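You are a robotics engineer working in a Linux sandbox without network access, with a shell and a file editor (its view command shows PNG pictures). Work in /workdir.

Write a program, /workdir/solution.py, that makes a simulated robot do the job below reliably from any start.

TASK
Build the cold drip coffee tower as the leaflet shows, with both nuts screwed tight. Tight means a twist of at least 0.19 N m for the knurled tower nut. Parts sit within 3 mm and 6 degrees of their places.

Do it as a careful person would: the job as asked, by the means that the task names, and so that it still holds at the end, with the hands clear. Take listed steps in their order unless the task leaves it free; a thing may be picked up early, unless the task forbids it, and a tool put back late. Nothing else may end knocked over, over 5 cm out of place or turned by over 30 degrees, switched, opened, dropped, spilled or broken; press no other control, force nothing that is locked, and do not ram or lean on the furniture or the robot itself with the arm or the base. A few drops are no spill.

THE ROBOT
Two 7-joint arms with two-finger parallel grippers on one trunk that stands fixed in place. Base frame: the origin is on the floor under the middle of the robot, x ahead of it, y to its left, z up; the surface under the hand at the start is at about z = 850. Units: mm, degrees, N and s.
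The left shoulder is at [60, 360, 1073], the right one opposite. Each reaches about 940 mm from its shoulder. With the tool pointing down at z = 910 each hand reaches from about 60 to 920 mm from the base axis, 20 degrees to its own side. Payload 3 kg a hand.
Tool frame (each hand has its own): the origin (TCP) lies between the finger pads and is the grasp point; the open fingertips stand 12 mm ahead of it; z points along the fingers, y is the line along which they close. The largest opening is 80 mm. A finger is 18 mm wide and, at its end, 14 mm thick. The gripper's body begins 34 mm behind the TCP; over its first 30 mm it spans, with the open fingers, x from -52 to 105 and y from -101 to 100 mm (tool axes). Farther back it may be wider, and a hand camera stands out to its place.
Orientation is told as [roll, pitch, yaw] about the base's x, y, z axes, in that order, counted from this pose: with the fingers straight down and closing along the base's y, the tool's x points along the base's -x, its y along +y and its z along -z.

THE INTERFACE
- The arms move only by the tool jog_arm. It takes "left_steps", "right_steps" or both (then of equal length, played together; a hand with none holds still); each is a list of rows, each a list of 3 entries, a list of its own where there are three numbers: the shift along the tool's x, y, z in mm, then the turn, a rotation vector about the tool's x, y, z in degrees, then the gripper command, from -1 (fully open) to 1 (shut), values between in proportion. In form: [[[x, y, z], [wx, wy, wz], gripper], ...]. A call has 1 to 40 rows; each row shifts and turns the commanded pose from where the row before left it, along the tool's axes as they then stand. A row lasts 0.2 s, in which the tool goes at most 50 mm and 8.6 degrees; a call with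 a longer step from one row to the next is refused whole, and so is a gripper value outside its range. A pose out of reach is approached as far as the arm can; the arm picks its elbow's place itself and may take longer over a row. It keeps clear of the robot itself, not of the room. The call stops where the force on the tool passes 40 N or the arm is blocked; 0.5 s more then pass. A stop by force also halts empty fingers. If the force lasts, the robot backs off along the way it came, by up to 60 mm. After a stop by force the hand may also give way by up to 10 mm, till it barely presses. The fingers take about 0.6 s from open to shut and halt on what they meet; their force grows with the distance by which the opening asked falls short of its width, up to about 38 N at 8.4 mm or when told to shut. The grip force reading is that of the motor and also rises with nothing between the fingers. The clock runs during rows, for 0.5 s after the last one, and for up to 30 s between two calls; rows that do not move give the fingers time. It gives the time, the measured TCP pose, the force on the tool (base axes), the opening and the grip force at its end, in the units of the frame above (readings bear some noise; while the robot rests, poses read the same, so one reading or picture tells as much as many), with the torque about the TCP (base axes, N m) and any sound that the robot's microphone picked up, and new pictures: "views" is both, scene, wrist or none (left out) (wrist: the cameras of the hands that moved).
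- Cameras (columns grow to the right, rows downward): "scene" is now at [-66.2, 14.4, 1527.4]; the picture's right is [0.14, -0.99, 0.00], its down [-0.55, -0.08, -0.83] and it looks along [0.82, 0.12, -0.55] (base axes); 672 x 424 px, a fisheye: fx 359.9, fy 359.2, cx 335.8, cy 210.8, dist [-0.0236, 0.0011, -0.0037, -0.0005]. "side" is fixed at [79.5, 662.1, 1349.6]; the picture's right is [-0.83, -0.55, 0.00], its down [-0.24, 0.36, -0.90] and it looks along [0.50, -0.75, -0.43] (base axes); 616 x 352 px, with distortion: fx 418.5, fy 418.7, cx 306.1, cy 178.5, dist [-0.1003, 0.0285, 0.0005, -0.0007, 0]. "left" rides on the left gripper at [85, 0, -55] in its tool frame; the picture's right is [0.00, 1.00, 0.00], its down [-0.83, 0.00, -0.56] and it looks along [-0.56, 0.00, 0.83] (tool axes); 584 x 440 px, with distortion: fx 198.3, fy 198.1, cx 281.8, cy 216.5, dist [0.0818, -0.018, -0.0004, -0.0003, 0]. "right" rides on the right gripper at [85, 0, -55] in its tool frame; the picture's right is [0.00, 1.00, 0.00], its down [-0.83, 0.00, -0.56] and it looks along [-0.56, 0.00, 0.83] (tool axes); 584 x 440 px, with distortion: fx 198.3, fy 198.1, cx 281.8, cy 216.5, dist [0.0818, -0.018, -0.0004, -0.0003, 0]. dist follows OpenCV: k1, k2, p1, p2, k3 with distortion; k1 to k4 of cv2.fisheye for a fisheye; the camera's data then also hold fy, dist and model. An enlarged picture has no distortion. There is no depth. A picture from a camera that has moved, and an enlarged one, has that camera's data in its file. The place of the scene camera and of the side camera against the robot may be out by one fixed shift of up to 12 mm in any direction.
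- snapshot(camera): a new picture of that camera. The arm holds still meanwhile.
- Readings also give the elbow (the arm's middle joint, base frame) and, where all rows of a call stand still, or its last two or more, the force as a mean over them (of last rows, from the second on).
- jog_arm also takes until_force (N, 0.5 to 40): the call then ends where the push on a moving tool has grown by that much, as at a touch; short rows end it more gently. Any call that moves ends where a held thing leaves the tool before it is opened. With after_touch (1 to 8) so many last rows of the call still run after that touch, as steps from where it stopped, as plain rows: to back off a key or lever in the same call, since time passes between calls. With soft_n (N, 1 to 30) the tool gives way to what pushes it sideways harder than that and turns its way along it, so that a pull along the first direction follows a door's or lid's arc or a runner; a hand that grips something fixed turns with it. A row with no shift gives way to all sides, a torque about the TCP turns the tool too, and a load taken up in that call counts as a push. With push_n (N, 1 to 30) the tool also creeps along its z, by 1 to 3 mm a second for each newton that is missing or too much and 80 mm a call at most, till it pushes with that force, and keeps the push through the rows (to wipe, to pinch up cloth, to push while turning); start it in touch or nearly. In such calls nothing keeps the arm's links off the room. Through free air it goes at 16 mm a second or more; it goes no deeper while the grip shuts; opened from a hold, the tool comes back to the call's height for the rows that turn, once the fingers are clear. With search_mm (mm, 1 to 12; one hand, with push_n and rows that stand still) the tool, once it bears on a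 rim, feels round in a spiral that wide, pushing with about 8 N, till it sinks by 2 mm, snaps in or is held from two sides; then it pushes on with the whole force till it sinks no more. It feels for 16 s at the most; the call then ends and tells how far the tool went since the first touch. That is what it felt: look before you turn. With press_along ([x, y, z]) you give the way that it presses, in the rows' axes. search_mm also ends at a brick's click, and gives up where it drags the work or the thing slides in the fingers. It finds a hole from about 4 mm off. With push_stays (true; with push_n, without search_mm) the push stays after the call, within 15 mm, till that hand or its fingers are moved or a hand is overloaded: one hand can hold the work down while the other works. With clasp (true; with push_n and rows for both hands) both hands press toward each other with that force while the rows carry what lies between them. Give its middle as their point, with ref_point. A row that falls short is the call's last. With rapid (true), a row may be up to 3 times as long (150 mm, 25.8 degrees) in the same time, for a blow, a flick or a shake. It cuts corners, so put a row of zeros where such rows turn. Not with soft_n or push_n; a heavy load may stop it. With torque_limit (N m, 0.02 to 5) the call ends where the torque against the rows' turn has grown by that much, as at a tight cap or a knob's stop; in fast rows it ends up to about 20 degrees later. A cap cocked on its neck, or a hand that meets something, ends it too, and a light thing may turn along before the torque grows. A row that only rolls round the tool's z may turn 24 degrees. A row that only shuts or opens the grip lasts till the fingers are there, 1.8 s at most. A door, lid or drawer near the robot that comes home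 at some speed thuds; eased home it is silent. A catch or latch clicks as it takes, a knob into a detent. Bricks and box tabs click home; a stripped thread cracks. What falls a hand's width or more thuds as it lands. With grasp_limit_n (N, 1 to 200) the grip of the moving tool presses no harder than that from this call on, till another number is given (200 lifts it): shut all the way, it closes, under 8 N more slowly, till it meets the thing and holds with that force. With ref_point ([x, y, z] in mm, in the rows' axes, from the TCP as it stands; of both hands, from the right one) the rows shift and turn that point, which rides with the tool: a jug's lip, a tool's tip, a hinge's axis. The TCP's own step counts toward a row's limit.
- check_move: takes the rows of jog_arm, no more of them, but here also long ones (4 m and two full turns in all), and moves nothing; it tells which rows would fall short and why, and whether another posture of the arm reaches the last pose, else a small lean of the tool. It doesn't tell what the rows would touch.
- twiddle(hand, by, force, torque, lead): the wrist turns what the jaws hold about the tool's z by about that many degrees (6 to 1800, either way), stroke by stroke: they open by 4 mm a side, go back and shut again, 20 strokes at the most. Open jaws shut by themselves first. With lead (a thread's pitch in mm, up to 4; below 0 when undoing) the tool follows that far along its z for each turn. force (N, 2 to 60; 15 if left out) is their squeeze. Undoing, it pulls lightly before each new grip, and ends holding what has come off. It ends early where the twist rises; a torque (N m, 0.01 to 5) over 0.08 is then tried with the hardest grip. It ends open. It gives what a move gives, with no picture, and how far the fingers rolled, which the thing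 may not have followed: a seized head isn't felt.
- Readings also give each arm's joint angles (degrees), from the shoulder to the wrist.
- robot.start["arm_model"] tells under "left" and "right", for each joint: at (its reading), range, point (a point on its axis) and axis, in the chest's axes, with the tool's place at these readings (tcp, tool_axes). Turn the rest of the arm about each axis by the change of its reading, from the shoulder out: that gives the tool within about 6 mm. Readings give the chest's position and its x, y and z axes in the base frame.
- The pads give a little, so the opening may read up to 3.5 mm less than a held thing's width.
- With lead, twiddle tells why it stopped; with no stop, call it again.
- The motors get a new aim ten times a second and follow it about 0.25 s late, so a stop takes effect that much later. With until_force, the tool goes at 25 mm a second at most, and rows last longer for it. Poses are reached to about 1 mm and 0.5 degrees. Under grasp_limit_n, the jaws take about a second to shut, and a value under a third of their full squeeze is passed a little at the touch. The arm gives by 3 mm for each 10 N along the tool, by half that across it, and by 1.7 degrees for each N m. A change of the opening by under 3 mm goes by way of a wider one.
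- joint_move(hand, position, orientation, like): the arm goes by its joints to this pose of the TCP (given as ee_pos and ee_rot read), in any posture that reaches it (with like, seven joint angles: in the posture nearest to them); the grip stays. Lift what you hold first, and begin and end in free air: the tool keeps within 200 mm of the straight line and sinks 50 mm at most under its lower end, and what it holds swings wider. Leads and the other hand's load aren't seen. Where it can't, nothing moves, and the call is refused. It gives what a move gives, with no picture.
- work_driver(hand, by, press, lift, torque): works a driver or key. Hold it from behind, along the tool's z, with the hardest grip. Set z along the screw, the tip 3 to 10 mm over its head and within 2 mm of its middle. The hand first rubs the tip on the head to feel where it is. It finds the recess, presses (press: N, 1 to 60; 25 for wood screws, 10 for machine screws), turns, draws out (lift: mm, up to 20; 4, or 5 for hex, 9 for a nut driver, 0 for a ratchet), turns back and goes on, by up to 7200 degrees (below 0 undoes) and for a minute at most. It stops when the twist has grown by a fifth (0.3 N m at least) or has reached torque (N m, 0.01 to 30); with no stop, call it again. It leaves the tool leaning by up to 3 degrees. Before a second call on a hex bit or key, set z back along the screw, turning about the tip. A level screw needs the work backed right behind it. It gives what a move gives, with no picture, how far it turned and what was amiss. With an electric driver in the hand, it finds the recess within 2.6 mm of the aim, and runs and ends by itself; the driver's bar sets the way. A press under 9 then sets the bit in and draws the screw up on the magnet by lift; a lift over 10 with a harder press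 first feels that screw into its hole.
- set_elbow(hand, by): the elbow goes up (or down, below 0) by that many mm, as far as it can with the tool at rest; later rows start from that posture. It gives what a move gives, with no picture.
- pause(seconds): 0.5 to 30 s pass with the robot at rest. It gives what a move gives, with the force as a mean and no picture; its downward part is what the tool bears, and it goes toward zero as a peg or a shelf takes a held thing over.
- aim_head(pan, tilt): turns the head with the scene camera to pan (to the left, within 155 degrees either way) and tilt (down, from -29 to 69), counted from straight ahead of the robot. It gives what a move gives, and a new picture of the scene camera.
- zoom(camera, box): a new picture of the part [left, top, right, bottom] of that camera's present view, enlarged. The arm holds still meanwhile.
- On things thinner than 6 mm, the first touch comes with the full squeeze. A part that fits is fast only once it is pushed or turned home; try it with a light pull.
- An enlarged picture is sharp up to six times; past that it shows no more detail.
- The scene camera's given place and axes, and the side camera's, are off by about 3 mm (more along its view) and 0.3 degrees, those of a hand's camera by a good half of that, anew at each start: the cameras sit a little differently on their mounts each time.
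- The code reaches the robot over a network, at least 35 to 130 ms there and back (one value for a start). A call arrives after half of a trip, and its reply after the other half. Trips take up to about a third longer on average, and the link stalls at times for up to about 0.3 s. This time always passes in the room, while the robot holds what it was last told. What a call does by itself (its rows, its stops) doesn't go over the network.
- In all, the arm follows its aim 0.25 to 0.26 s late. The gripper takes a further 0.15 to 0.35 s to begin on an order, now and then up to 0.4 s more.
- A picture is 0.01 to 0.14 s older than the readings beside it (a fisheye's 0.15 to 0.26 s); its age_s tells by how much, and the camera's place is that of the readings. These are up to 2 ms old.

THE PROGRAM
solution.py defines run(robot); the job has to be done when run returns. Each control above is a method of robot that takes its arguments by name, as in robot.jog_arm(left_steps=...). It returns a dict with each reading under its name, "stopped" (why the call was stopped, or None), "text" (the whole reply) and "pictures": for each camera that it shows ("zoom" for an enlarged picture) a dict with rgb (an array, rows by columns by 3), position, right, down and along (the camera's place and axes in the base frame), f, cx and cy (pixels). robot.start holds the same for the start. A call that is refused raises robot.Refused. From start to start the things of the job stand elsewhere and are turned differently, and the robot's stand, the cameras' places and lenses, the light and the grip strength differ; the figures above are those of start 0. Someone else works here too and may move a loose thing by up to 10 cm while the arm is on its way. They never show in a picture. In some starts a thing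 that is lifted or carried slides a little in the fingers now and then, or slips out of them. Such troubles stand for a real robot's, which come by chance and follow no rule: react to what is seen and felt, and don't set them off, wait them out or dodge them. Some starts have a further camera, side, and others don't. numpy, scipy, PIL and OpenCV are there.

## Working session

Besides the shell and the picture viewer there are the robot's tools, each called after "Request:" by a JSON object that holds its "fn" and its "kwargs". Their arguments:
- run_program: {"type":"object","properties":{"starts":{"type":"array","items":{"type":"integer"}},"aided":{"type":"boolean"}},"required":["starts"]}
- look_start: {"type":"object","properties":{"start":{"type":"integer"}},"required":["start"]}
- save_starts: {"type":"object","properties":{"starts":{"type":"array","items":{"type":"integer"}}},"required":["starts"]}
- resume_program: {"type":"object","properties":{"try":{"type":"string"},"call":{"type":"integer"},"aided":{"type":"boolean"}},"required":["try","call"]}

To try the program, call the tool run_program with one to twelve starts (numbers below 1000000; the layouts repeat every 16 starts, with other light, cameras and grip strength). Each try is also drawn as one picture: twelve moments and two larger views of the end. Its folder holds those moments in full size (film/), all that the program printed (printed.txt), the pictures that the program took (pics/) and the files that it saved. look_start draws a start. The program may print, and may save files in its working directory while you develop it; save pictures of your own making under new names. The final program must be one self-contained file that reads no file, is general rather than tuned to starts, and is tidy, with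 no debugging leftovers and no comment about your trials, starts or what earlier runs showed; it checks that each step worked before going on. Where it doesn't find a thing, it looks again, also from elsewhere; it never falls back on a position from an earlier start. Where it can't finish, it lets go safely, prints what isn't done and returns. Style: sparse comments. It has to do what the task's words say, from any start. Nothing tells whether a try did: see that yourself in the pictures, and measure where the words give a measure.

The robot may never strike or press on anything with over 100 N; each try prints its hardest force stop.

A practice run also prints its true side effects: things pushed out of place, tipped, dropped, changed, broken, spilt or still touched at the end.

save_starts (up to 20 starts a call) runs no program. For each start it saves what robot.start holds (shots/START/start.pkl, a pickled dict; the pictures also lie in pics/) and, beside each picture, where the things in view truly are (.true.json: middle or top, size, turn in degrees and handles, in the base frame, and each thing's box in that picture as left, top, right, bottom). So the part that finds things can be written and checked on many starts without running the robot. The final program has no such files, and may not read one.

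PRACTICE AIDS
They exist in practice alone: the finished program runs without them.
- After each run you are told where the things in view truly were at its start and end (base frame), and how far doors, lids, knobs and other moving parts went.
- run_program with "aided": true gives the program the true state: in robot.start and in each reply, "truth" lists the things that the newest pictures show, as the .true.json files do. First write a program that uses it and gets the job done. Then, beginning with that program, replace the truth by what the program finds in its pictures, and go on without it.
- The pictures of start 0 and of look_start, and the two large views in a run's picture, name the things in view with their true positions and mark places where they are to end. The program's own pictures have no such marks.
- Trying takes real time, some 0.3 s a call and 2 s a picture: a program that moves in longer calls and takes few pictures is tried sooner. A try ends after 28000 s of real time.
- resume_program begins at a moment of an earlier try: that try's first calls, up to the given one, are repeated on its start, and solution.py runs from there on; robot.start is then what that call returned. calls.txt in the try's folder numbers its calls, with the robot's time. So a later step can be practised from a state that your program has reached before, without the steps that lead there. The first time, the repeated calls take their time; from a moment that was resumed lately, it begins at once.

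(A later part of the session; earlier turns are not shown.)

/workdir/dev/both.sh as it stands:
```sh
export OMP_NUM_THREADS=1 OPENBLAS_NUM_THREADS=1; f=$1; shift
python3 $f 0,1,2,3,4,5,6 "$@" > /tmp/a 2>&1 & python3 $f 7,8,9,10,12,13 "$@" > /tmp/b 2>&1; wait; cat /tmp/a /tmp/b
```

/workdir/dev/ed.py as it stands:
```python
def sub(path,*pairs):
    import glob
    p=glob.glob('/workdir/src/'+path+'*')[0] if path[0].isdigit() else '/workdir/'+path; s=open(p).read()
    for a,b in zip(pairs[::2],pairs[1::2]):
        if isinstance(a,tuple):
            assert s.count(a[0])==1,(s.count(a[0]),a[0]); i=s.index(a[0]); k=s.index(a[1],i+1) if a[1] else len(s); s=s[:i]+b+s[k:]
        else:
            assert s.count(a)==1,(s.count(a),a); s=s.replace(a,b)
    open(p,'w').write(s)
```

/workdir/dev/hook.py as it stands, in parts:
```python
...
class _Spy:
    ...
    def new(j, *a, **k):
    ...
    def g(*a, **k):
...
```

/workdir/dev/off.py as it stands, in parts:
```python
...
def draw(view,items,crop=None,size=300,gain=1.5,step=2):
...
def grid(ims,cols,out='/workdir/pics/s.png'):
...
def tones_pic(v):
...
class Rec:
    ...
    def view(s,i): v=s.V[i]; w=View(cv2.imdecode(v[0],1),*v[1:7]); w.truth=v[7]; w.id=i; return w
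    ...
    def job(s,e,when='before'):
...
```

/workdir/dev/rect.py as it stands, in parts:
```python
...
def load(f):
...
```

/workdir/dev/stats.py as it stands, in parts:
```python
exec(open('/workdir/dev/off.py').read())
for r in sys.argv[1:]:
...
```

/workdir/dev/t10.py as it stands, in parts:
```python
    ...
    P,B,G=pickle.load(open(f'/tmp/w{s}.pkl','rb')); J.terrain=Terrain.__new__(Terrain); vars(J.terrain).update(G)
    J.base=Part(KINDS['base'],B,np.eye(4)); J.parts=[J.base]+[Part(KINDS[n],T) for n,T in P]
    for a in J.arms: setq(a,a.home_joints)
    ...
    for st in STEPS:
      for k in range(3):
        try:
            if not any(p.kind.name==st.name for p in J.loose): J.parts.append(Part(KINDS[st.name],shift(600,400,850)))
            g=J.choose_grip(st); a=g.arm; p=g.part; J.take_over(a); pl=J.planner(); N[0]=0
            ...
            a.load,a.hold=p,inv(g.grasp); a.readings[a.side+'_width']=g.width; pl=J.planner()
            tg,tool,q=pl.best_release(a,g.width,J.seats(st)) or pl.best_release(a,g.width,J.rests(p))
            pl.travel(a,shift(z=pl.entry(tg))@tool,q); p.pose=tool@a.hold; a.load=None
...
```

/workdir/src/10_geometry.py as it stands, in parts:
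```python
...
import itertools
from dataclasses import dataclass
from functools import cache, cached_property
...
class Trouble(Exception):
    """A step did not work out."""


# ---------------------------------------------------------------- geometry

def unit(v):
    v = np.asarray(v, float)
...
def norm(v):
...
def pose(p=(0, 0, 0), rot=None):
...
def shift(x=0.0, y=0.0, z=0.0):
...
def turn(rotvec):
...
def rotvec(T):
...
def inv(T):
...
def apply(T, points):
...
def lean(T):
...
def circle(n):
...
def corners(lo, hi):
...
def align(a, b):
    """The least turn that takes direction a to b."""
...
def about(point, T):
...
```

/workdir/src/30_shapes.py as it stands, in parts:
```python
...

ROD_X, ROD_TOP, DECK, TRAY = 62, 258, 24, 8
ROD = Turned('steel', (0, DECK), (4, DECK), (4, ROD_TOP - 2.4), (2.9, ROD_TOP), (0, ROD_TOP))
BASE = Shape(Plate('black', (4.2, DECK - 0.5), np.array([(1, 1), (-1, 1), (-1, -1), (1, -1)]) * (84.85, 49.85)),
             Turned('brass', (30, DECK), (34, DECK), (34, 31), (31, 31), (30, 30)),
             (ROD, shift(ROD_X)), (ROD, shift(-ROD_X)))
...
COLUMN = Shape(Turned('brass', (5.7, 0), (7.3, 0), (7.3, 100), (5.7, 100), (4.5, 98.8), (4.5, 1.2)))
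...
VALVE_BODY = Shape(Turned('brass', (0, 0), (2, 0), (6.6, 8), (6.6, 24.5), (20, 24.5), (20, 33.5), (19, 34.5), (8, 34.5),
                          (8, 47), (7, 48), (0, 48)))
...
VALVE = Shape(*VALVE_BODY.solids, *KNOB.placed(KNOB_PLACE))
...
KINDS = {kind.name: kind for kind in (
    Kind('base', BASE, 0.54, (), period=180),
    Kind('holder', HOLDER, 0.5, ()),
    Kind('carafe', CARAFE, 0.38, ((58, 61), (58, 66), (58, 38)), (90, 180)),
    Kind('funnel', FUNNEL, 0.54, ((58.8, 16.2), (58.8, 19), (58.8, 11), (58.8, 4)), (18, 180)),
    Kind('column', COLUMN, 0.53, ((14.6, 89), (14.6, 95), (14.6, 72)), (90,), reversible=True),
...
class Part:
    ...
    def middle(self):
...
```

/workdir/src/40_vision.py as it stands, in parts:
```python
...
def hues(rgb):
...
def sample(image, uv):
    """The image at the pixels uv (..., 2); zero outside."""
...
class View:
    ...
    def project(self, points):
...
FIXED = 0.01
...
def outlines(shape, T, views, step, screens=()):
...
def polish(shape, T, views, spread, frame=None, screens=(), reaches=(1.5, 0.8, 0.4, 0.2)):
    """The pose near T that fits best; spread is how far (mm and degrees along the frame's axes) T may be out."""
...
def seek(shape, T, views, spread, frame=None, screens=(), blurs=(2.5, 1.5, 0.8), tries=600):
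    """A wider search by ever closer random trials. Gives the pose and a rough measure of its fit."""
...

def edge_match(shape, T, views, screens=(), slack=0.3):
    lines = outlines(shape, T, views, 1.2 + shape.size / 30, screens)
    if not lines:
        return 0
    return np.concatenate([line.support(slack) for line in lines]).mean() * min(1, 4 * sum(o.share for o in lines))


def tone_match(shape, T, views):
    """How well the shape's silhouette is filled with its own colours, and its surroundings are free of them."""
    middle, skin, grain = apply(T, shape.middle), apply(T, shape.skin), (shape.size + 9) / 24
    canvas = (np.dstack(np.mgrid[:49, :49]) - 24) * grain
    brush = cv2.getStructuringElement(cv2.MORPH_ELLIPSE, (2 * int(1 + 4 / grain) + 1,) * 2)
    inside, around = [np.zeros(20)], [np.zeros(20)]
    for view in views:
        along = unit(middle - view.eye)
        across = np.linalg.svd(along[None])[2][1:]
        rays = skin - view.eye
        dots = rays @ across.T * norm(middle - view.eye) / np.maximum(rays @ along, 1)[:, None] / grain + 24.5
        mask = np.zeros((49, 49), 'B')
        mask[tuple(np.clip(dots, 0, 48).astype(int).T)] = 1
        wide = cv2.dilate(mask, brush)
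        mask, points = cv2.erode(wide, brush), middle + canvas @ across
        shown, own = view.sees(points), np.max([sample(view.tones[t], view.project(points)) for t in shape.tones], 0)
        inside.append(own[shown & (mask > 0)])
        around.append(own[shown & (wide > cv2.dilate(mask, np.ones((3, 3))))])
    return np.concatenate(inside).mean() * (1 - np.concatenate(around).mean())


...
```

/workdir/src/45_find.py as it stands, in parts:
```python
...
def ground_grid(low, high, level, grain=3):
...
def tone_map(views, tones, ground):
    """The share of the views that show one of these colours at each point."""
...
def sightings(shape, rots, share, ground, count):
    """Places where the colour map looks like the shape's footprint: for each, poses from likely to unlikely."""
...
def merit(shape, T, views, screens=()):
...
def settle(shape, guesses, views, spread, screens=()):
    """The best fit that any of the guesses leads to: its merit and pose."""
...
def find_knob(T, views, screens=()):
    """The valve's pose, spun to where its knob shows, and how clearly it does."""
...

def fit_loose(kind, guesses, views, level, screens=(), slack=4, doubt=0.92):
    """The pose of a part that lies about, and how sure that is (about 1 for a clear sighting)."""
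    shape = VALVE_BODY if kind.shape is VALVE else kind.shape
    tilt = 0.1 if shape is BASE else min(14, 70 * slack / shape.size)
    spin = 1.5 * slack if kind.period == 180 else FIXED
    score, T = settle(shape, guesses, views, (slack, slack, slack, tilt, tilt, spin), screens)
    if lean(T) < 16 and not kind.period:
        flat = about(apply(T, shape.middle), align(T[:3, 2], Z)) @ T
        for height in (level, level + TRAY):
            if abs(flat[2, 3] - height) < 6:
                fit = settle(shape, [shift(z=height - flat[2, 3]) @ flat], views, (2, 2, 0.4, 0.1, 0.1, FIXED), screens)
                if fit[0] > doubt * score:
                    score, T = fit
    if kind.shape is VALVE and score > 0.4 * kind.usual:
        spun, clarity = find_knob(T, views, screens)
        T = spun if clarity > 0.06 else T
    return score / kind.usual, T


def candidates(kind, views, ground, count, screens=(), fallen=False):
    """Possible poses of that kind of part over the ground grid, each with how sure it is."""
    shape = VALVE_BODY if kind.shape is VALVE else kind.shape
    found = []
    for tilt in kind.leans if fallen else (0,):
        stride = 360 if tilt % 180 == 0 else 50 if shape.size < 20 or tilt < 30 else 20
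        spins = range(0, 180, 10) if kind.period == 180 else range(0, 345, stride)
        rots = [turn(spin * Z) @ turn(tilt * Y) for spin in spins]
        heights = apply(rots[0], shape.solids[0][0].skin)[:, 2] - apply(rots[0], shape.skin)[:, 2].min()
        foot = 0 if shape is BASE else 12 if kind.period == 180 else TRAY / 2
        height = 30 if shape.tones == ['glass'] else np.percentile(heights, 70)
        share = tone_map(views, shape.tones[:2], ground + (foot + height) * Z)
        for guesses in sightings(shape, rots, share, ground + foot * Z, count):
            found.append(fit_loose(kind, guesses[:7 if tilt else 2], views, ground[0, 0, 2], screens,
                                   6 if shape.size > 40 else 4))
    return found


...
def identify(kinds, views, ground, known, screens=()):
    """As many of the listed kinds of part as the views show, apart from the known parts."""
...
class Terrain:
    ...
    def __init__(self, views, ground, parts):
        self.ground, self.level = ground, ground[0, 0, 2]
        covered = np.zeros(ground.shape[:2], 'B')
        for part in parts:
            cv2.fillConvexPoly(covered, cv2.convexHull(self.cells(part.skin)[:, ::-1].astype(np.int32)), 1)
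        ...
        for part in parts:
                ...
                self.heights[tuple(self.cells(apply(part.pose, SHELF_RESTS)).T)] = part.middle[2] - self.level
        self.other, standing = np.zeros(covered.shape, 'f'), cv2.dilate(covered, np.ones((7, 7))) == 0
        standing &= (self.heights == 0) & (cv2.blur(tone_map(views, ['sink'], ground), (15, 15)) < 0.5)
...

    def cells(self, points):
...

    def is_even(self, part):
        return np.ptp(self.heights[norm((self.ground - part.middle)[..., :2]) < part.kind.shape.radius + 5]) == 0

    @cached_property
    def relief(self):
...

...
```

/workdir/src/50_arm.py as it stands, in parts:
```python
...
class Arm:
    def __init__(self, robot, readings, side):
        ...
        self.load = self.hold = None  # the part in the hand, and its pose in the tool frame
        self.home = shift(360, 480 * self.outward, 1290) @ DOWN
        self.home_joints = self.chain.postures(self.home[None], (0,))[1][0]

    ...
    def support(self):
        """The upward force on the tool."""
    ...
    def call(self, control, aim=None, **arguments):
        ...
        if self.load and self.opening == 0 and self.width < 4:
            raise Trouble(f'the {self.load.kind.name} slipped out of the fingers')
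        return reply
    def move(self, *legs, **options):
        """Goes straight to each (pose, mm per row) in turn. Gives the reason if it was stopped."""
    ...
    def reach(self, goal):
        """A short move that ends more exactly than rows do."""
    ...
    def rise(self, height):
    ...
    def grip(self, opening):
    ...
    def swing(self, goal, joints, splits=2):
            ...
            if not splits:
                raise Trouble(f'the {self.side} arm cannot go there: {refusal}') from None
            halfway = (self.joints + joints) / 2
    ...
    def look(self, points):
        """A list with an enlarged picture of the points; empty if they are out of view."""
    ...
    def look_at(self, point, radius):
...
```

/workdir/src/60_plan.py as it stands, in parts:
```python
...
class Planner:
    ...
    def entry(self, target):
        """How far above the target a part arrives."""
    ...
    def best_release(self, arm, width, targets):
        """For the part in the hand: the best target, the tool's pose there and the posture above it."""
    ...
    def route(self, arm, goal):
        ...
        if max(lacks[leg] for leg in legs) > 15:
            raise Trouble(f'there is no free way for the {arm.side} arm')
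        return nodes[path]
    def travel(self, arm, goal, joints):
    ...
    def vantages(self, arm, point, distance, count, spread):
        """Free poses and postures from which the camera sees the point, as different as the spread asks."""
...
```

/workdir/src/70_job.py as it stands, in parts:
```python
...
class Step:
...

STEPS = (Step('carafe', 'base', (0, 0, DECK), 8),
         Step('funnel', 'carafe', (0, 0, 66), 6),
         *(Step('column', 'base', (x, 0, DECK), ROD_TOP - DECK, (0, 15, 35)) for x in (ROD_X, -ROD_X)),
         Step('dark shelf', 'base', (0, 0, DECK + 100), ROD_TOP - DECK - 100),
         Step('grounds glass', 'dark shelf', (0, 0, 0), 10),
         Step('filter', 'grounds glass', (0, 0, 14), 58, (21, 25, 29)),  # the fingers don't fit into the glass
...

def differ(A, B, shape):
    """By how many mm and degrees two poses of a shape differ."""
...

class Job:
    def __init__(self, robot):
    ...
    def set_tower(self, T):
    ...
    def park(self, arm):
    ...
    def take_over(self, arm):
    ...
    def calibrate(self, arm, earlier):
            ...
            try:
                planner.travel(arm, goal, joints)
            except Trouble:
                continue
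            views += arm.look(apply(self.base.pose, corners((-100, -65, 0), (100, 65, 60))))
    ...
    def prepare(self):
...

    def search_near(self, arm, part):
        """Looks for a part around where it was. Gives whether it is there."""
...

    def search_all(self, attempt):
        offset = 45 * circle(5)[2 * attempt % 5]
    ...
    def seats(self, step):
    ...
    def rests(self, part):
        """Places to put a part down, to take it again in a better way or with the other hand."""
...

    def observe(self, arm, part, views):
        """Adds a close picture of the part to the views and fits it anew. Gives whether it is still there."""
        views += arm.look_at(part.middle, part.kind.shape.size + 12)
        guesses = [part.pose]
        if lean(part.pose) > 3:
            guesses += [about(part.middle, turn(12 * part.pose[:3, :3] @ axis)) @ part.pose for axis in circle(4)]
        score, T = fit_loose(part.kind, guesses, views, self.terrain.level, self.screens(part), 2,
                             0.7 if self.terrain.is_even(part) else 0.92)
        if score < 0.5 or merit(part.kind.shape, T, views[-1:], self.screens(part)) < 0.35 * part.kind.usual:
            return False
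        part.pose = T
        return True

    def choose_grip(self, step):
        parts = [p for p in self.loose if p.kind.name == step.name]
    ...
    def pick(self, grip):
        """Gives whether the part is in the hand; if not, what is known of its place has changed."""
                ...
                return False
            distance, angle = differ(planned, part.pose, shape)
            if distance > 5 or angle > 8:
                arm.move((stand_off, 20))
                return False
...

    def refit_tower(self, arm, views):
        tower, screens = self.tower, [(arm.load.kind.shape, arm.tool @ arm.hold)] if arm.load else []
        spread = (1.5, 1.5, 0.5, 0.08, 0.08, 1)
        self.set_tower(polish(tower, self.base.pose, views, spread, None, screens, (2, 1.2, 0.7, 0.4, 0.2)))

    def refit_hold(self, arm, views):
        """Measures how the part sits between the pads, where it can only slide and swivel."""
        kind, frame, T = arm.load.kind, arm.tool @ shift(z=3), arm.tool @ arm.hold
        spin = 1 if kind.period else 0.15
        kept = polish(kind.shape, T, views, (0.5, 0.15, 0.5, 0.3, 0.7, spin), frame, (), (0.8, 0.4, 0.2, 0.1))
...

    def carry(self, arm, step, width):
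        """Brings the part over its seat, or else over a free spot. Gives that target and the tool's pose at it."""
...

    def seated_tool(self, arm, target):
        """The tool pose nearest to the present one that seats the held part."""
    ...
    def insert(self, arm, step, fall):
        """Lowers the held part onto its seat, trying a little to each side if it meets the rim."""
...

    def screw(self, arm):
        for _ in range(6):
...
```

View /workdir/pics/s.png

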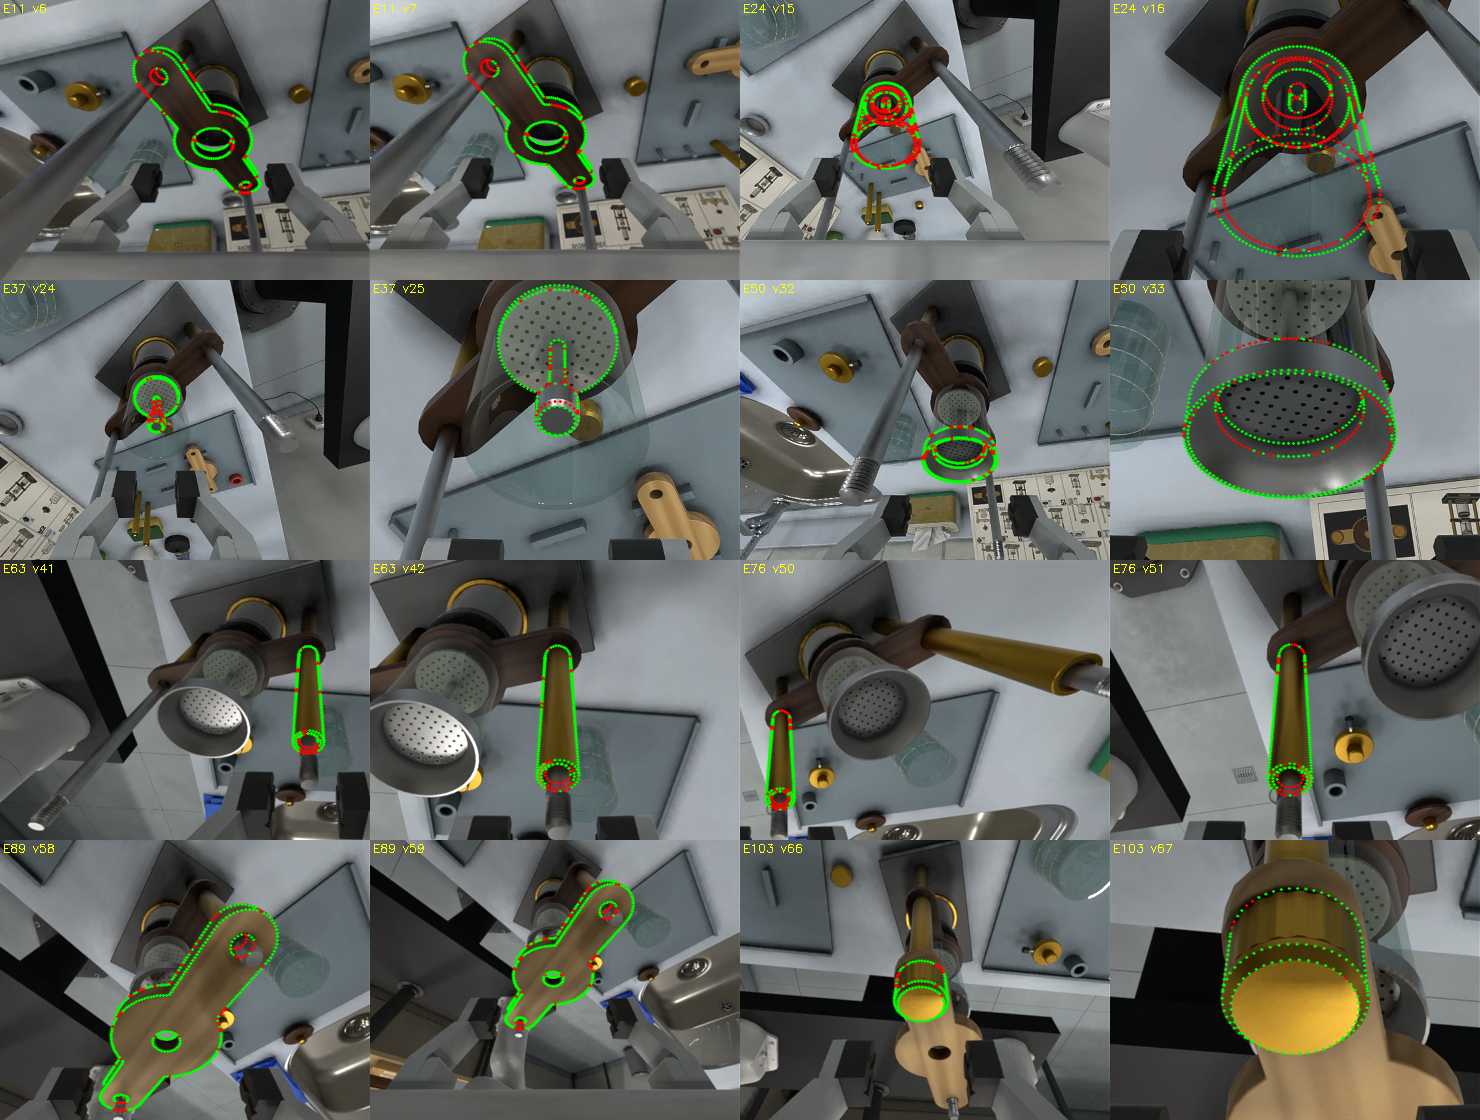

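```bash
cd /workdir; python3 - <<'E'
exec(open('/workdir/dev/ed.py').read())
sub('40',("def edge_match","def tone_match"),'''def edge_match(shape, T, views, screens=(), slack=0.3, needed=0.25):
    """How well the pictures bear out the shape's edges, of which at least the needed share should be in view."""
    lines = outlines(shape, T, views, 1.2 + shape.size / 30, screens)
    if not lines:
        return 0
    return np.concatenate([line.support(slack) for line in lines]).mean() * min(1, sum(o.share for o in lines) / needed)


''')
sub('45',("def fit_loose","    if kind.shape is VALVE and score"),'''def fit_loose(kind, guesses, views, floors, screens=(), slack=4, doubt=0.92):
    """The pose of a part that lies about, and how sure that is (about 1 for a clear sighting)."""
    shape = VALVE_BODY if kind.shape is VALVE else kind.shape
    tilt = 0.1 if shape is BASE else min(14, 70 * slack / shape.size)
    spin = 1.5 * slack if kind.period == 180 else FIXED
    score, T = settle(shape, guesses, views, (slack, slack, slack, tilt, tilt, spin), screens)
    if len(views) == 1:  # one picture tells little about the distance
        ray = apply(T, shape.middle) - views[0].eye
        T = pose(ray * apply(guesses[0] - T, shape.middle)[2] / ray[2]) @ T
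    if abs(T[2, 2]) > 0.96 and not kind.period:
        flat = about(apply(T, shape.middle), align(T[:3, 2] * np.sign(T[2, 2]), Z)) @ T
        flats = [shift(z=gap) @ flat for gap in floors - apply(flat, shape.skin)[:, 2].min() if abs(gap) < 6]
        fit = settle(shape, flats, views, (2, 2, 0.4, 0.1, 0.1, FIXED), screens) if flats else (0, T)
        if fit[0] > doubt * score:
            score, T = fit
''',
"views, ground[0, 0, 2], screens,","views, ground[0, 0, 2] + [0, TRAY], screens,",
("    def is_even","    @cached_property"),'''    def floors(self, part):
        """The heights of what lies under and right beside the part."""
        near = norm((self.ground - part.middle)[..., :2]) < part.kind.shape.radius + 5
        return self.level + np.unique(self.heights[near])

''',
"        self.other, standing =","""            elif part.kind.shape is COLUMN and abs(part.pose[2, 2]) > 0.9:
                self.heights[tuple(self.cells(part.middle[None])[0])] = PEG_TOP
        self.other, standing =""")
sub('30',"ROD_X, ROD_TOP, DECK, TRAY = 62, 258, 24, 8","ROD_X, ROD_TOP, DECK = 62, 258, 24\nTRAY, PEG_TOP = 8, 30")
sub('70',("    def observe","    def choose_grip"),'''    def observe(self, arm, part, views):
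        """Adds a close picture of the part to the views and fits it anew. Gives whether it is still there."""
        views += arm.look_at(part.middle, part.kind.shape.size + 12)
        guesses, floors, screens = [part.pose], self.terrain.floors(part), self.screens(part)
        if lean(part.pose) > 3:
            guesses += [about(part.middle, turn(10 * part.pose[:3, :3] @ axis)) @ part.pose for axis in circle(4)]
        score, T = fit_loose(part.kind, guesses, views, floors, screens, 2, 0.7 if len(floors) == 1 else 0.92)
        if score < 0.5 or merit(part.kind.shape, T, views[-1:], screens) < 0.35 * part.kind.usual:
            return False
        part.pose = T
        return True

''',
("    def search_near","    def search_all"),'''    def look_round(self, arm, point, distance, count, spots):
        """Pictures of the spots from several sides."""
        self.take_over(arm)
        planner, views = self.planner(), []
        for goal, joints in planner.vantages(arm, point, distance, count, 0.3):
            with suppress(Blocked):
                planner.travel(arm, goal, joints)
                views += arm.look(spots)
        return views

    def search_near(self, arm, part):
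        """Looks for a part around where it was; it is forgotten if it isn't there."""
        point = np.r_[part.middle[:2], self.terrain.level]
        self.parts.remove(part)
        if views := self.look_round(arm, point, 340, 3, point + corners((-150, -150, 0), (150, 150, 40))):
            ground = ground_grid(point - 190, point + 190, point[2])
            self.parts += identify([part.kind], views, ground, self.parts, self.screens(part))

    def find_tower(self, arm):
        """Looks for the tower around where it was."""
        was, tower, point = self.base.pose, self.tower, self.base.pose[:3, 3]
        views = self.look_round(arm, point, tower.height + 240, 3, point + corners((-190, -190, 0), (190, 190, 150)))
        ground = ground_grid(point - 240, point + 240, point[2])
        rots = [turn(spin * Z) @ pose(rot=was[:3, :3]) for spin in range(-90, 90, 6)]
        seen = sightings(BASE, rots, tone_map(views, ['black', 'walnut', 'beech'], ground + DECK * Z), ground, 3)
        guesses = [was] + [T for poses in seen for T in poses[:3]]
        guesses = [seek(tower, T, views, (12, 12, 0.3, FIXED, FIXED, 7), blurs=(7, 5, 3), tries=1200)[0] for T in guesses]
        score, T = settle(tower, [was] + guesses, views, (3, 3, 0.5, 0.08, 0.08, 2))
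        if score < 0.15:
            raise Trouble('the tower is not in sight')
        self.set_tower(T)

''',
("    def refit_tower","    def refit_hold"),'''    def refit_tower(self, arm, views):
        """Gives whether the tower stands about where it did."""
        tower, screens = self.tower, [(arm.load.kind.shape, arm.tool @ arm.hold)] if arm.load else []
        T = polish(tower, self.base.pose, views, (1.5, 1.5, 0.3, 0.05, 0.05, 1), None, screens, (2, 1.2, 0.7, 0.4, 0.2))
        if found := edge_match(tower, T, views, screens, 0.5, 0.01) > 0.36:
            self.set_tower(T)
        return found

''',
("    def carry","    def seated_tool"),'''    def carry(self, arm, step):
        """Brings the part over its seat, or else over a free spot. Gives that target and the tool's pose at it."""
        part, shape = arm.load, arm.load.kind.shape
        for _ in range(4):
            planner, held, stood = self.planner(), arm.hold, self.base.pose
            found = planner.best_release(arm, arm.width + 1, self.seats(step) + self.rests(part))
            if not found:
                raise Trouble(f'there is no way to put the {part.kind.name} down')
            target, tool, joints = found
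            planner.travel(arm, shift(z=planner.entry(target)) @ tool, joints)
            self.refit_hold(arm, arm.look_at(apply(arm.tool @ arm.hold, shape.middle), shape.size + 12))
            if target.tilt is None and not self.refit_tower(arm, arm.look(self.base.skin)):
                self.find_tower(arm)
                if differs(stood, self.base.pose, BASE, 3, 3):
                    continue
                planner.travel(arm, shift(z=planner.entry(target)) @ tool, joints)
            if not differs(held, arm.hold, shape, 2.5, 4):
                return target, tool
        raise Trouble(f'the {part.kind.name} does not stay put in the fingers')

''',
("def differ(","class Job"),'''def differs(A, B, shape, distance, angle):
    return norm(apply(A - B, shape.middle)) > distance or norm(rotvec(inv(A) @ B)) > angle


''',
"""            distance, angle = differ(planned, part.pose, shape)
            if distance > 5 or angle > 8:
""","""            if differs(planned, part.pose, shape, 5, 8):
""",
("    def screw(",None),'''    def screw(self, arm, step):
        """Runs the nut down its rod until the twist says that it is tight."""
        bottom, seat = (arm.tool @ arm.hold)[2, 3], self.seats(step)[0].pose[:3, 3]
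        self.release(arm, 8)
        for _ in range(10):
            upright = align(arm.tool[:3, 2], -Z) @ arm.tool
            arm.reach(pose(np.r_[seat[:2], max(bottom, seat[2]) + 17], upright[:3, :3]))
            if arm.call('twiddle', hand=arm.side, by=1800, force=15, torque=TWIST, lead=1.25)['stopped']:
                return
            bottom = arm.tool[2, 3] - 17
        raise Trouble('the nut does not come tight')

    def release(self, arm, room):
        arm.load.pose, arm.load = arm.tool @ arm.hold, None
        arm.grip(arm.width + room)

    def inspect(self, arm, step, part, views):
        """Whether the part sits where it belongs. If it is seen to sit otherwise, that pose is kept."""
        shape, seat, screens = part.kind.shape, self.seats(step)[0].pose, self.screens(part)
        body = VALVE_BODY if shape is VALVE else shape
        seated = polish(body, seat, views, (0.7, 0.7, 0.3, 0.1, 0.1, FIXED), None, screens, (1, 0.6, 0.3, 0.2))
        loose = settle(body, [seated, shift(z=4) @ seated], views, (1.5, 1.5, 2, 4, 4, FIXED), screens)[1]
        fit, rival = (edge_match(body, T, views, screens) / part.kind.usual for T in (seated, loose))
        if rival > max(1.2 * fit, 0.7) and differs(seated, loose, body, 2.5, 5):
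            part.pose = loose
            return False
        if fit < 0.6:
            return False
        if shape is VALVE:
            spun, clarity = find_knob(seated, views, screens)
            if clarity > 0.1:
                part.pose = spun
            return clarity > 0.1 and not differs(seat, spun, shape, 3, 3.5)
        part.pose = seated
        return True

    def put_down(self, arm, tool):
        above = arm.aim
        arm.move((shift(z=8) @ tool, 40), (shift(z=-5) @ tool, 1), until_force=3)
        self.release(arm, 20)
        arm.rise(above[2, 3] - arm.tool[2, 3])
        self.detours += 1

    def fit_in(self, step):
        """One go at a step."""
        if not any(arm.load for arm in self.arms) and not self.pick(self.choose_grip(step)):
            return
        arm = next(arm for arm in self.arms if arm.load)
        part, (target, tool) = arm.load, self.carry(arm, step)
        if target.tilt is not None:
            return self.put_down(arm, tool)
        above = arm.tool[2, 3]
        try:
            self.insert(arm, step, target.fall)
            if step.name == 'nut':
                self.screw(arm, step)
            else:
                self.release(arm, 10)
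            arm.rise(35)
            views = arm.look(self.base.skin) + arm.look_at(part.middle, part.kind.shape.size + 15)
        finally:
            arm.rise(max(15, above - arm.tool[2, 3]))
        self.refit_tower(arm, views)
        if not self.inspect(arm, step, part, views[-1:]):
            spots = part.middle + (part.kind.shape.size + 10) * corners(-np.ones(3), np.ones(3))
            views = self.look_round(arm, part.middle, self.planner().top - part.middle[2] + 170, 3, spots)
            if not self.inspect(arm, step, part, views):
                return
        part.seat, self.built[step] = inv(self.base.pose) @ part.pose, part

    def recover(self):
        """Looks for a part that has slipped out of the fingers."""
        for arm in self.arms:
            if part := arm.lost:
                arm.lost = None
                arm.grip(80)
                self.search_near(arm, part)

    def build(self):
        self.prepare()
        for step in STEPS[len(self.built):]:
            self.detours = 0
            for attempt in range(10):
                try:
                    self.recover()
                    if not any(p.kind.name == step.name for p in self.loose):
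                        self.search_all(attempt)
                    else:
                        self.fit_in(step)
                except Trouble as trouble:
                    print(f'{trouble}; trying again')
                if step in self.built:
                    break
            else:
                raise Trouble(f'the {step.name} could not be built in')
        for arm in self.arms:
            self.park(arm)


def run(robot):
    Job(robot).build()
''',
"""            try:
                planner.travel(arm, goal, joints)
            except Trouble:""","""            try:
                planner.travel(arm, goal, joints)
            except Blocked:""",
"STEPS = (Step('carafe'","TWIST = 0.3  # N m\nSTEPS = (Step('carafe'")
sub('10',"from dataclasses","from contextlib import suppress\nfrom dataclasses",'''    """A step did not work out."""
''','''    """A step did not work out."""


class Blocked(Trouble):
    """An arm cannot go where it should."""
''')
sub('60',"raise Trouble(f'there is no free","raise Blocked(f'there is no free")
sub('50',"raise Trouble(f'the {self.side} arm cannot","raise Blocked(f'the {self.side} arm cannot",
"""            raise Trouble(f'the {self.load.kind.name} slipped out""","""            self.load.pose = self.tool @ self.hold
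            self.lost, self.load = self.load, None
            raise Trouble(f'the {self.lost.kind.name} slipped out""",
"        self.home = ","        self.lost = None\n        self.home = ")
sub('dev/t10.py',"pl.best_release(a,g.width,J.seats(st)) or pl.best_release(a,g.width,J.rests(p))","pl.best_release(a,g.width,J.seats(st)+J.rests(p))","      for k in range(3):\n","      for k in range(3):\n        J.detours=k\n","J.base=Part(KINDS['base'],B,","B=shift(z=-1)@B; J.base=Part(KINDS['base'],B,")
E
python3 dev/build.py dev 016_start0 105; (timeout 550 bash dev/both.sh dev/t10.py > /tmp/t10.out 2>&1 &)
```

```text
resume at call 469 fit_in [('step', 12, 'nut')]
```

Request:
{"fn": "resume_program", "kwargs": {"try": "016_start0", "call": 469, "aided": true}}

```text
start 0: the program ran to its end; ended at 1350 s after 254 calls; force stops 0; side effects: none; picture: runs/017_start0/film.png
truly, at the start (base frame, mm): tower base middle [513.0, -92.0, 979.0], turned 20.0 degrees; glass carafe middle [765.0, -240.0, 886.0], turned 10.0 degrees; carafe funnel middle [687.0, -112.0, 858.0], turned -34.0 degrees; brass column middle [695.0, 240.0, 908.0], turned -90.0 degrees; brass column middle [695.0, 190.0, 908.0], turned -90.0 degrees; brass column middle [695.0, 140.0, 908.0], turned -90.0 degrees; brass column middle [695.0, 90.0, 908.0], turned -90.0 degrees; dark shelf middle [615.0, 165.0, 873.0], turned -90.0 degrees; pale shelf middle [525.0, 165.0, 873.0], turned -90.0 degrees; grounds glass middle [574.0, -308.0, 894.0], turned -14.0 degrees; filter disc middle [682.0, -437.0, 874.0], turned -88.0 degrees; drip spreader middle [820.0, -105.0, 858.0], turned -83.0 degrees; drip valve middle [485.0, -253.0, 882.0], turned -180.0 degrees;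 tank bung middle [465.0, 235.0, 864.0], turned 109.0 degrees; water tank middle [610.0, -224.0, 904.0], turned -45.0 degrees; tank lid middle [566.0, -413.0, 870.0], turned -123.0 degrees
truly, at the end (base frame, mm): tower base middle [513.0, -91.0, 979.0], turned 18.0 degrees; glass carafe middle [513.0, -90.0, 910.0], turned 12.0 degrees; carafe funnel middle [513.0, -89.0, 947.0], turned 105.0 degrees; brass column middle [572.0, -72.0, 1034.0], turned -120.0 degrees; brass column middle [454.0, -109.0, 1034.0], turned -137.0 degrees; brass column middle [454.0, -110.0, 924.0], turned -72.0 degrees; brass column middle [572.0, -71.0, 924.0], turned -42.0 degrees; dark shelf middle [513.0, -90.0, 979.0], turned -162.0 degrees; pale shelf middle [513.0, -90.0, 1089.0], turned -162.0 degrees; grounds glass middle [513.0, -90.0, 1010.0], turned 19.0 degrees; filter disc middle [512.0, -91.0, 1012.0], turned -55.0 degrees; drip spreader middle [513.0, -90.0, 1047.0], turned -125.0 degrees; drip valve middle [515.0, -97.0, 1094.0], turned 17.0 degrees; tank bung middle [513.0, -90.0, 1110.0], turned 67.0 degrees; water tank middle [512.0, -90.0, 1150.0], turned -27.0 degrees; tank lid middle [512.0, -90.0, 1202.0], turned -30.0 degrees
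built 17 calls 723 t 1350 pics 77 cpu 23 real 510 mem ['174', '154']
```

```bash
cd /workdir; cat /tmp/t10.out | sed -E 's/:([lr])0\/0/:\1/g'; W=135 dev/lg 017 | grep -v -E "refit_tower|choose" | head -60
```

```text
0 32s car:r15/15REST0 car:l fun:r15/15REST0#9 fun:l col:r60/60 col:r60/60 dar:l1/0 gro:r fil:rf21 spr:r15/15 col:l col:l pal:l1/0 nut:l nut:l val:r2/0 bun:r tan:r lid:r13/0
1 39s car:rREST0 car:l fun:l col:lREST0 col:l60/60 col:l60/60 dar:l1/0 gro:r fil:r15/15f25 spr:r col:l15/15 col:r pal:r1/0 nut:l nut:r val:l3/0 bun:l tan:r lid:r16/0
2 59s car:r35/45REST0 car:r45/45 fun:r col:lREST0 col:l60/60 col:lREST0 col:l60/60 dar:l1/0REST0 dar:lREST0 dar:lREST0 gro:r fil:rf21#6 spr:r8/15 col:l15/15 col:l30/30 pal:l15/15 nut:l nut:rREST0 nut:rREST0 nut:rREST0 val:r17/15 bun:l11/15 tan:l15/15 lid:r30/30
3 55s car:l30/30REST0 car:l45/45 fun:r15/15REST0 fun:r col:lREST0 col:l60/60 col:lREST0 col:l60/60 dar:l1/0 gro:r fil:rf21 spr:r8/15 col:l15/15 col:l15/15 pal:l nut:r nut:lREST0 nut:r val:r27/0 bun:l tan:r15/15 lid:r
4 31s car:l30/30REST0#7 car:l45/45#7 fun:r#10 col:l60/60 col:l60/60 dar:l gro:l fil:lf21 spr:r15/15 col:l col:l15/15 pal:l1/0 nut:l nut:l val:FAIL(y for the left arm) bun:l tan:r lid:r
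5 27s car:r fun:r15/15REST0 fun:r45/45 col:r60/60 col:r60/60 dar:l gro:r fil:rf21 spr:l15/15 col:l col:l15/15 pal:r3/0 nut:r#7 nut:r#10 val:r37/15 bun:r tan:r15/15 lid:FAIL(y for the left arm)
6 35s car:l30/30REST0 car:l30/30REST0 car:l30/30REST0 fun:r col:lREST0 col:l60/60 col:l60/60 dar:l1/0 gro:r fil:r15/15f25 spr:r3/15 col:r15/15 col:l pal:l1/0 nut:r#6 nut:l val:l21/30 bun:r tan:r15/15 lid:r
7 41s car:r30/30REST0#6 car:r fun:r col:l60/60 col:lREST0 col:r60/60 dar:l1/0 gro:l fil:lf21 spr:l col:l col:l15/15 pal:l1/0 nut:r nut:l19/15REST30 nut:l18/15REST0 nut:l val:r1/0 bun:l15/15 tan:r lid:r45/45
8 39s car:r15/15REST0 car:l fun:r col:l60/60 col:lREST0 col:r60/60 dar:l1/0 gro:r45/45 fil:l15/15f25 spr:r col:l col:l15/15 pal:l1/0 nut:l nut:l18/0 val:l42/41REST131 val:l41/41REST131 val:l41/41REST131 bun:l tan:r lid:r
9 43s car:r45/45REST0 car:r45/45 fun:r col:l60/60 col:lREST0 col:r60/60 dar:l1/0 gro:r79/75#7 fil:lf21 spr:r15/15#6 col:l col:l15/15 pal:l1/0 nut:l nut:l35/0 val:r24/15 bun:l30/30 tan:r30/30 lid:r
10 38s car:l45/45#7 fun:r30/30REST0 fun:r col:l60/60 col:lREST0 col:r60/60 dar:l1/0 gro:r45/45 fil:rf21 spr:l col:l col:l15/15 pal:l1/0 nut:l nut:l15/15REST0 nut:l val:l39/15 bun:l tan:r lid:r15/15
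12 25s car:l fun:r col:r60/60 col:r60/60 dar:l1/0 gro:r15/15 fil:rf21 spr:r col:l col:l pal:l nut:r nut:l val:l6/60#7 bun:r15/15 tan:r lid:r
13 28s car:l#7 fun:l col:l60/60#6 col:l60/60 dar:l1/0 gro:r fil:lf21 spr:r col:l col:l pal:l1/0 nut:l nut:l val:l1/0 bun:l#6 tan:r4/0 lid:l15/30
 469 0.0 > fit_in E1 ('step' 12 'nut')
 472 845.6 < observe True d[0.97 1.4 1.06] r[-0.04 -0. -0.14] [550.5 33. 852.] lean 0.0 yaw -0.1 
 474 848.9 < observe False d[0. 0. 0.] r[-0. 0. -0.] [550.5 33. 852.] lean 0.0 yaw -0.1 
 483 862.2 < search_near 
 483 862.2 > fit_in E8 ('step' 12 'nut')
 486 868.3 < observe False d[0. 0. 0.] r[0. 0. 0.] [549.9 31.8 851.] lean 0.0 yaw -0.1 
 495 881.2 < search_near 
 495 881.2 > fit_in E14 ('step' 12 'nut')
 498 887.9 < observe False d[0. 0. 0.] r[-0. -0. 0.] [550. 32.1 851.] lean 0.0 yaw -0.0 
 507 901.0 < search_near 
 507 901.0 > fit_in E20 ('step' 12 'nut')
 510 907.4 < observe True d[0.38 0.53 0.98] r[-0.01 -0.01 -0.01] [550.3 32.5 852.] lean 0.0 yaw 0.0 
 512 910.7 < observe False d[0. 0. 0.] r[-0. -0. 0.] [550.3 32.5 852.] lean 0.0 yaw 0.0 
 521 922.0 < search_near 
 521 922.0 > fit_in E27 ('step' 12 'nut')
 524 926.2 < observe True d[0.39 0.94 1.37] r[-0.03 -0.08 -0.] [550.3 33. 852.3] lean 0.1 yaw -0.0 
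 526 929.3 < observe False d[0. 0. 0.] r[-0. -0. -0.] [550.3 33. 852.3] lean 0.1 yaw -0.0 
 535 942.5 < search_near 
 535 942.5 > fit_in E34 ('step' 12 'nut')
 538 948.7 < observe True d[0.49 0.82 1.02] r[-0.05 -0.03 -0.01] [550.3 32.8 852.1] lean 0.1 yaw -0.0 
 540 952.0 < observe False d[0. 0. 0.] r[-0. 0. 0.] [550.3 32.8 852.1] lean 0.1 yaw -0.0 
 549 965.5 < search_near 
 549 965.5 > fit_in E41 ('step' 12 'nut')
 552 971.8 < observe False d[0. 0. 0.] r[0. -0. -0.] [550. 32. 851.1] lean 0.0 yaw -0.1 
 561 984.8 < search_near 
 561 984.8 > fit_in E47 ('step' 12 'nut')
 564 990.9 < observe True d[1.14 1.69 0.95] r[-0.01 -0.03 -0.03] [551. 33.7 851.9] lean 0.0 yaw -0.0 
 566 994.2 < observe True d[-0.29 0.16 0.72] r[0.05 -0.02 -0.01] [550.7 33.8 852.6] lean 0.0 yaw -0.0 
 572 1004.7 < refit_hold d[-0.26 -0.07 0.63] r[0.04 0.5 -0.] 
 577 1007.5 < refit_hold d[-0.23 -0.03 0.17] r[0.02 -0.03 0.] 
 586 1081.8 TEXT [('stopped' None) ('t' 1081.8) ('fingers rolled' 1050.0) ('strokes' 7)] t: 1081.8 | left_ee_pos: [454.0 -109.7 1116.4]
 588 1146.2 TEXT [('stopped' None) ('t' 1146.2) ('fingers rolled' 880.0) ('strokes' 6)] t: 1146.2 | left_ee_pos: [454.0 -109.6 1112.0] 
 590 1191.4 TEXT [('stopped' 'the twist at the wrist rose to the torque asked for') ('t' 1191.4) ('fingers rolled' 236.0) ('strokes' 5)
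 594 1194.7 < inspect True [-61.9 -0.2 244.4] lean 0.0 yaw -0.0 
 594 1194.7 > fit_in E62 ('step' 13 'valve')
 597 1199.6 < observe True d[-0.18 -0.82 -0.01] r[-0.54 1.94 0.31] [485.3 -261. 857.4] lean 0.3 yaw -179.4 TE [-0.4 7.9 0.6] tilt 0 yaw
 599 1203.0 < observe True d[-0.44 0.47 0.69] r[0.16 0.42 0.02] [484.9 -260.6 858.1] lean 0.4 yaw -179.3 TE [-0.1 7.5 -0.1] tilt 0 yaw 
 605 1216.8 < refit_hold d[-0.62 -0.27 -0.14] r[0.11 -0.5 0.09] TE [2.9 -7. -0.4] tilt 1 yaw 17.0
 611 1220.2 < refit_hold d[-0.08 0.02 -0.13] r[-0.07 -0.21 0.17] TE [3. -7.1 -0.4] tilt 0 yaw 17.0
 626 1234.6 < inspect True [-0.1 0. 219.4] lean 0.0 yaw -0.3 TE [2.7 -7. 0.8] tilt 0 yaw 17.0
 626 1234.6 > fit_in E76 ('step' 14 'bung')
 629 1238.5 < observe True d[-0.12 -0.13 0.4] r[-10.54 18.78 -0.39] [464. 234.4 860.] lean 21.5 yaw -2.2 TE [-0.8 -0.4 -1.3] tilt 0 yaw
 630 1240.0 > fit_in E81 ('step' 14 'bung')
 632 1241.8 < observe True d[-2.27 0.39 0.66] r[-1.13 14.67 -0.97] [461.7 234.8 860.6] lean 35.4 yaw -4.1 TE [0.2 -0.9 -1.3] tilt 0 yaw
 633 1242.9 > fit_in E86 ('step' 14 'bung')
 635 1248.7 < observe True d[3.15 -0.3 -1.17] r[11.47 -33.55 -0.05] [464.8 234.5 859.5] lean 0.0 yaw -0.3 TE [0.2 0.5 -1.2] tilt 0 yaw 
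 636 1249.8 > fit_in E91 ('step' 14 'bung')
 638 1251.2 < observe True d[-0.14 0.11 -0.15] r[0.02 -0.01 0.01] [464.7 234.6 859.3] lean 0.0 yaw -0.3 TE [0.3 0.4 -1.1] tilt 0 yaw 10
 640 1254.5 < observe True d[0.08 0.07 -0.27] r[0.03 0.03 -0.] [464.8 234.7 859.] lean 0.0 yaw -0.3 TE [0.2 0.3 -0.8] tilt 0 yaw 109.0
 646 1266.0 < refit_hold d[-0.49 -0.14 0.13] r[0.1 -0.14 0.] TE [-0.1 0.4 -0.5] tilt 1 yaw 67.0
 651 1268.9 < refit_hold d[-0.43 -0.09 0.38] r[0.1 -0.47 0.] TE [-0.4 0.7 -0.3] tilt 1 yaw 67.0
 664 1281.5 < inspect True [-0.7 0.1 254.] lean 0.0 yaw -0.0 TE [0.5 0.4 -0.3] tilt 0 yaw 67.0
 664 1281.5 > fit_in E105 ('step' 15 'tank')
 667 1285.8 < observe True d[0.48 -0.21 0.12] r[0.05 -0.04 -0.] [609.9 -224.5 859.1] lean 0.0 yaw 0.0 TE [0.1 0.5 -1.1] tilt 0 yaw -45.
 669 1289.1 < observe True d[0.08 0.08 -0.36] r[0.03 0.03 0.] [610. -224.4 858.7] lean 0.0 yaw 0.0 TE [0. 0.4 -0.7] tilt 0 yaw -45.0
 675 1300.7 < refit_hold d[-0.25 -0.56 -0.05] r[0.26 -0.38 0.] TE [0. 0.2 -0.9] tilt 1 yaw -27.0
 681 1303.4 < refit_hold d[0.1 0.04 -0.04] r[-0.04 0.15 -0.] TE [-0.6 0.5 -0.3] tilt 0 yaw -27.0
 694 1316.0 < inspect True [-0.5 -0.2 254.3] lean 0.1 yaw -0.0 TE [-0.7 0.4 -0.4] tilt 0 yaw -27.0
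 694 1316.0 > fit_in E119 ('step' 16 'lid')
 697 1319.7 < observe True d[-0.81 -0.55 0.22] r[3.89 1.58 0.51] [565.4 -410.4 855.4] lean 16.1 yaw 0.3 TE [0.6 1.1 1.6] tilt 17 yaw -1
```

```bash
cd /workdir; grep "> observe" runs/017*/log.txt | awk '{print $5,$9}' | tr '\n' ' '; cat > /tmp/x.py <<'E'
exec(open('/workdir/dev/off.py').read())
R=Rec('017*'); ims=[]; ids=[i for i,e in enumerate(R.E) if e['name']=='observe']
for e in ids[:3]+ids[15:17]:
    j=R.job(e,'after'); p=j.parts[R.E[e]['args'][1][1]]; v=R.views(e)[-1]; s=p.kind.shape
    print(e,edge_match(s,p.pose,[v]),tone_match(s,p.pose,[v]),v.cast); c=hues(v.rgb); c-=np.float32([np.percentile(c[...,0],80),*v.cast]); print(np.percentile(sample(c,v.project(p.middle+.6*(p.skin-p.middle))),[5,50,95],axis=0).T.round(2).tolist())
    ims+=[draw(v,[(s,p.pose)],size=290),cv2.resize(tones_pic(v),(290,220))]
grid(ims[::2]+ims[1::2],5)
E
python3 /tmp/x.py; python3 -c "
from PIL import Image
a=Image.open('/workdir/runs/017_start0/film.png').crop((0,600,1280,1000)); b=Image.open('/workdir/pics/s.png'); W=Image.new('RGB',(b.width,b.height+400)); W.paste(b); W.paste(a,(0,b.height)); W.save('/workdir/pics/s.png')"
```

```text
E4 'nut') E5 'nut') E11 'nut') E17 'nut') E23 'nut') E24 'nut') E30 'nut') E31 'nut') E37 'nut') E38 'nut') E44 'nut') E50 'nut') E51 'nut') E65 'valve') E66 'valve') E79 'bung') E84 'bung') E89 'bung') E94 'bung') E95 'bung') E108 'tank') E109 'tank') E122 'lid') E123 'lid') 4 0.6272294 0.875 [-0.06  0.  ]
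[[-1.53, -1.2, -0.95], [1.59, 1.75, 1.9], [0.92, 1.07, 1.2]]
5 0.62405545 0.8881889763779528 [-0.06  0.  ]
[[-1.47, -1.03, -0.7], [1.36, 1.61, 1.79], [0.84, 0.98, 1.12]]
11 0.6048293 0.8833063209076175 [-0.06  0.  ]
[[-1.51, -1.18, -0.95], [1.61, 1.75, 1.9], [0.95, 1.06, 1.18]]
79 0.39600646 0.8772151898734176 [-0.09  0.01]
[[-2.51, -1.75, -0.51], [0.1, 1.22, 1.55], [-0.96, -0.5, 0.01]]
84 0.43138766 0.8244710031347963 [-0.09  0.01]
[[-2.68, -1.31, -0.34], [0.3, 1.21, 1.7], [-1.31, -0.49, -0.21]]
```

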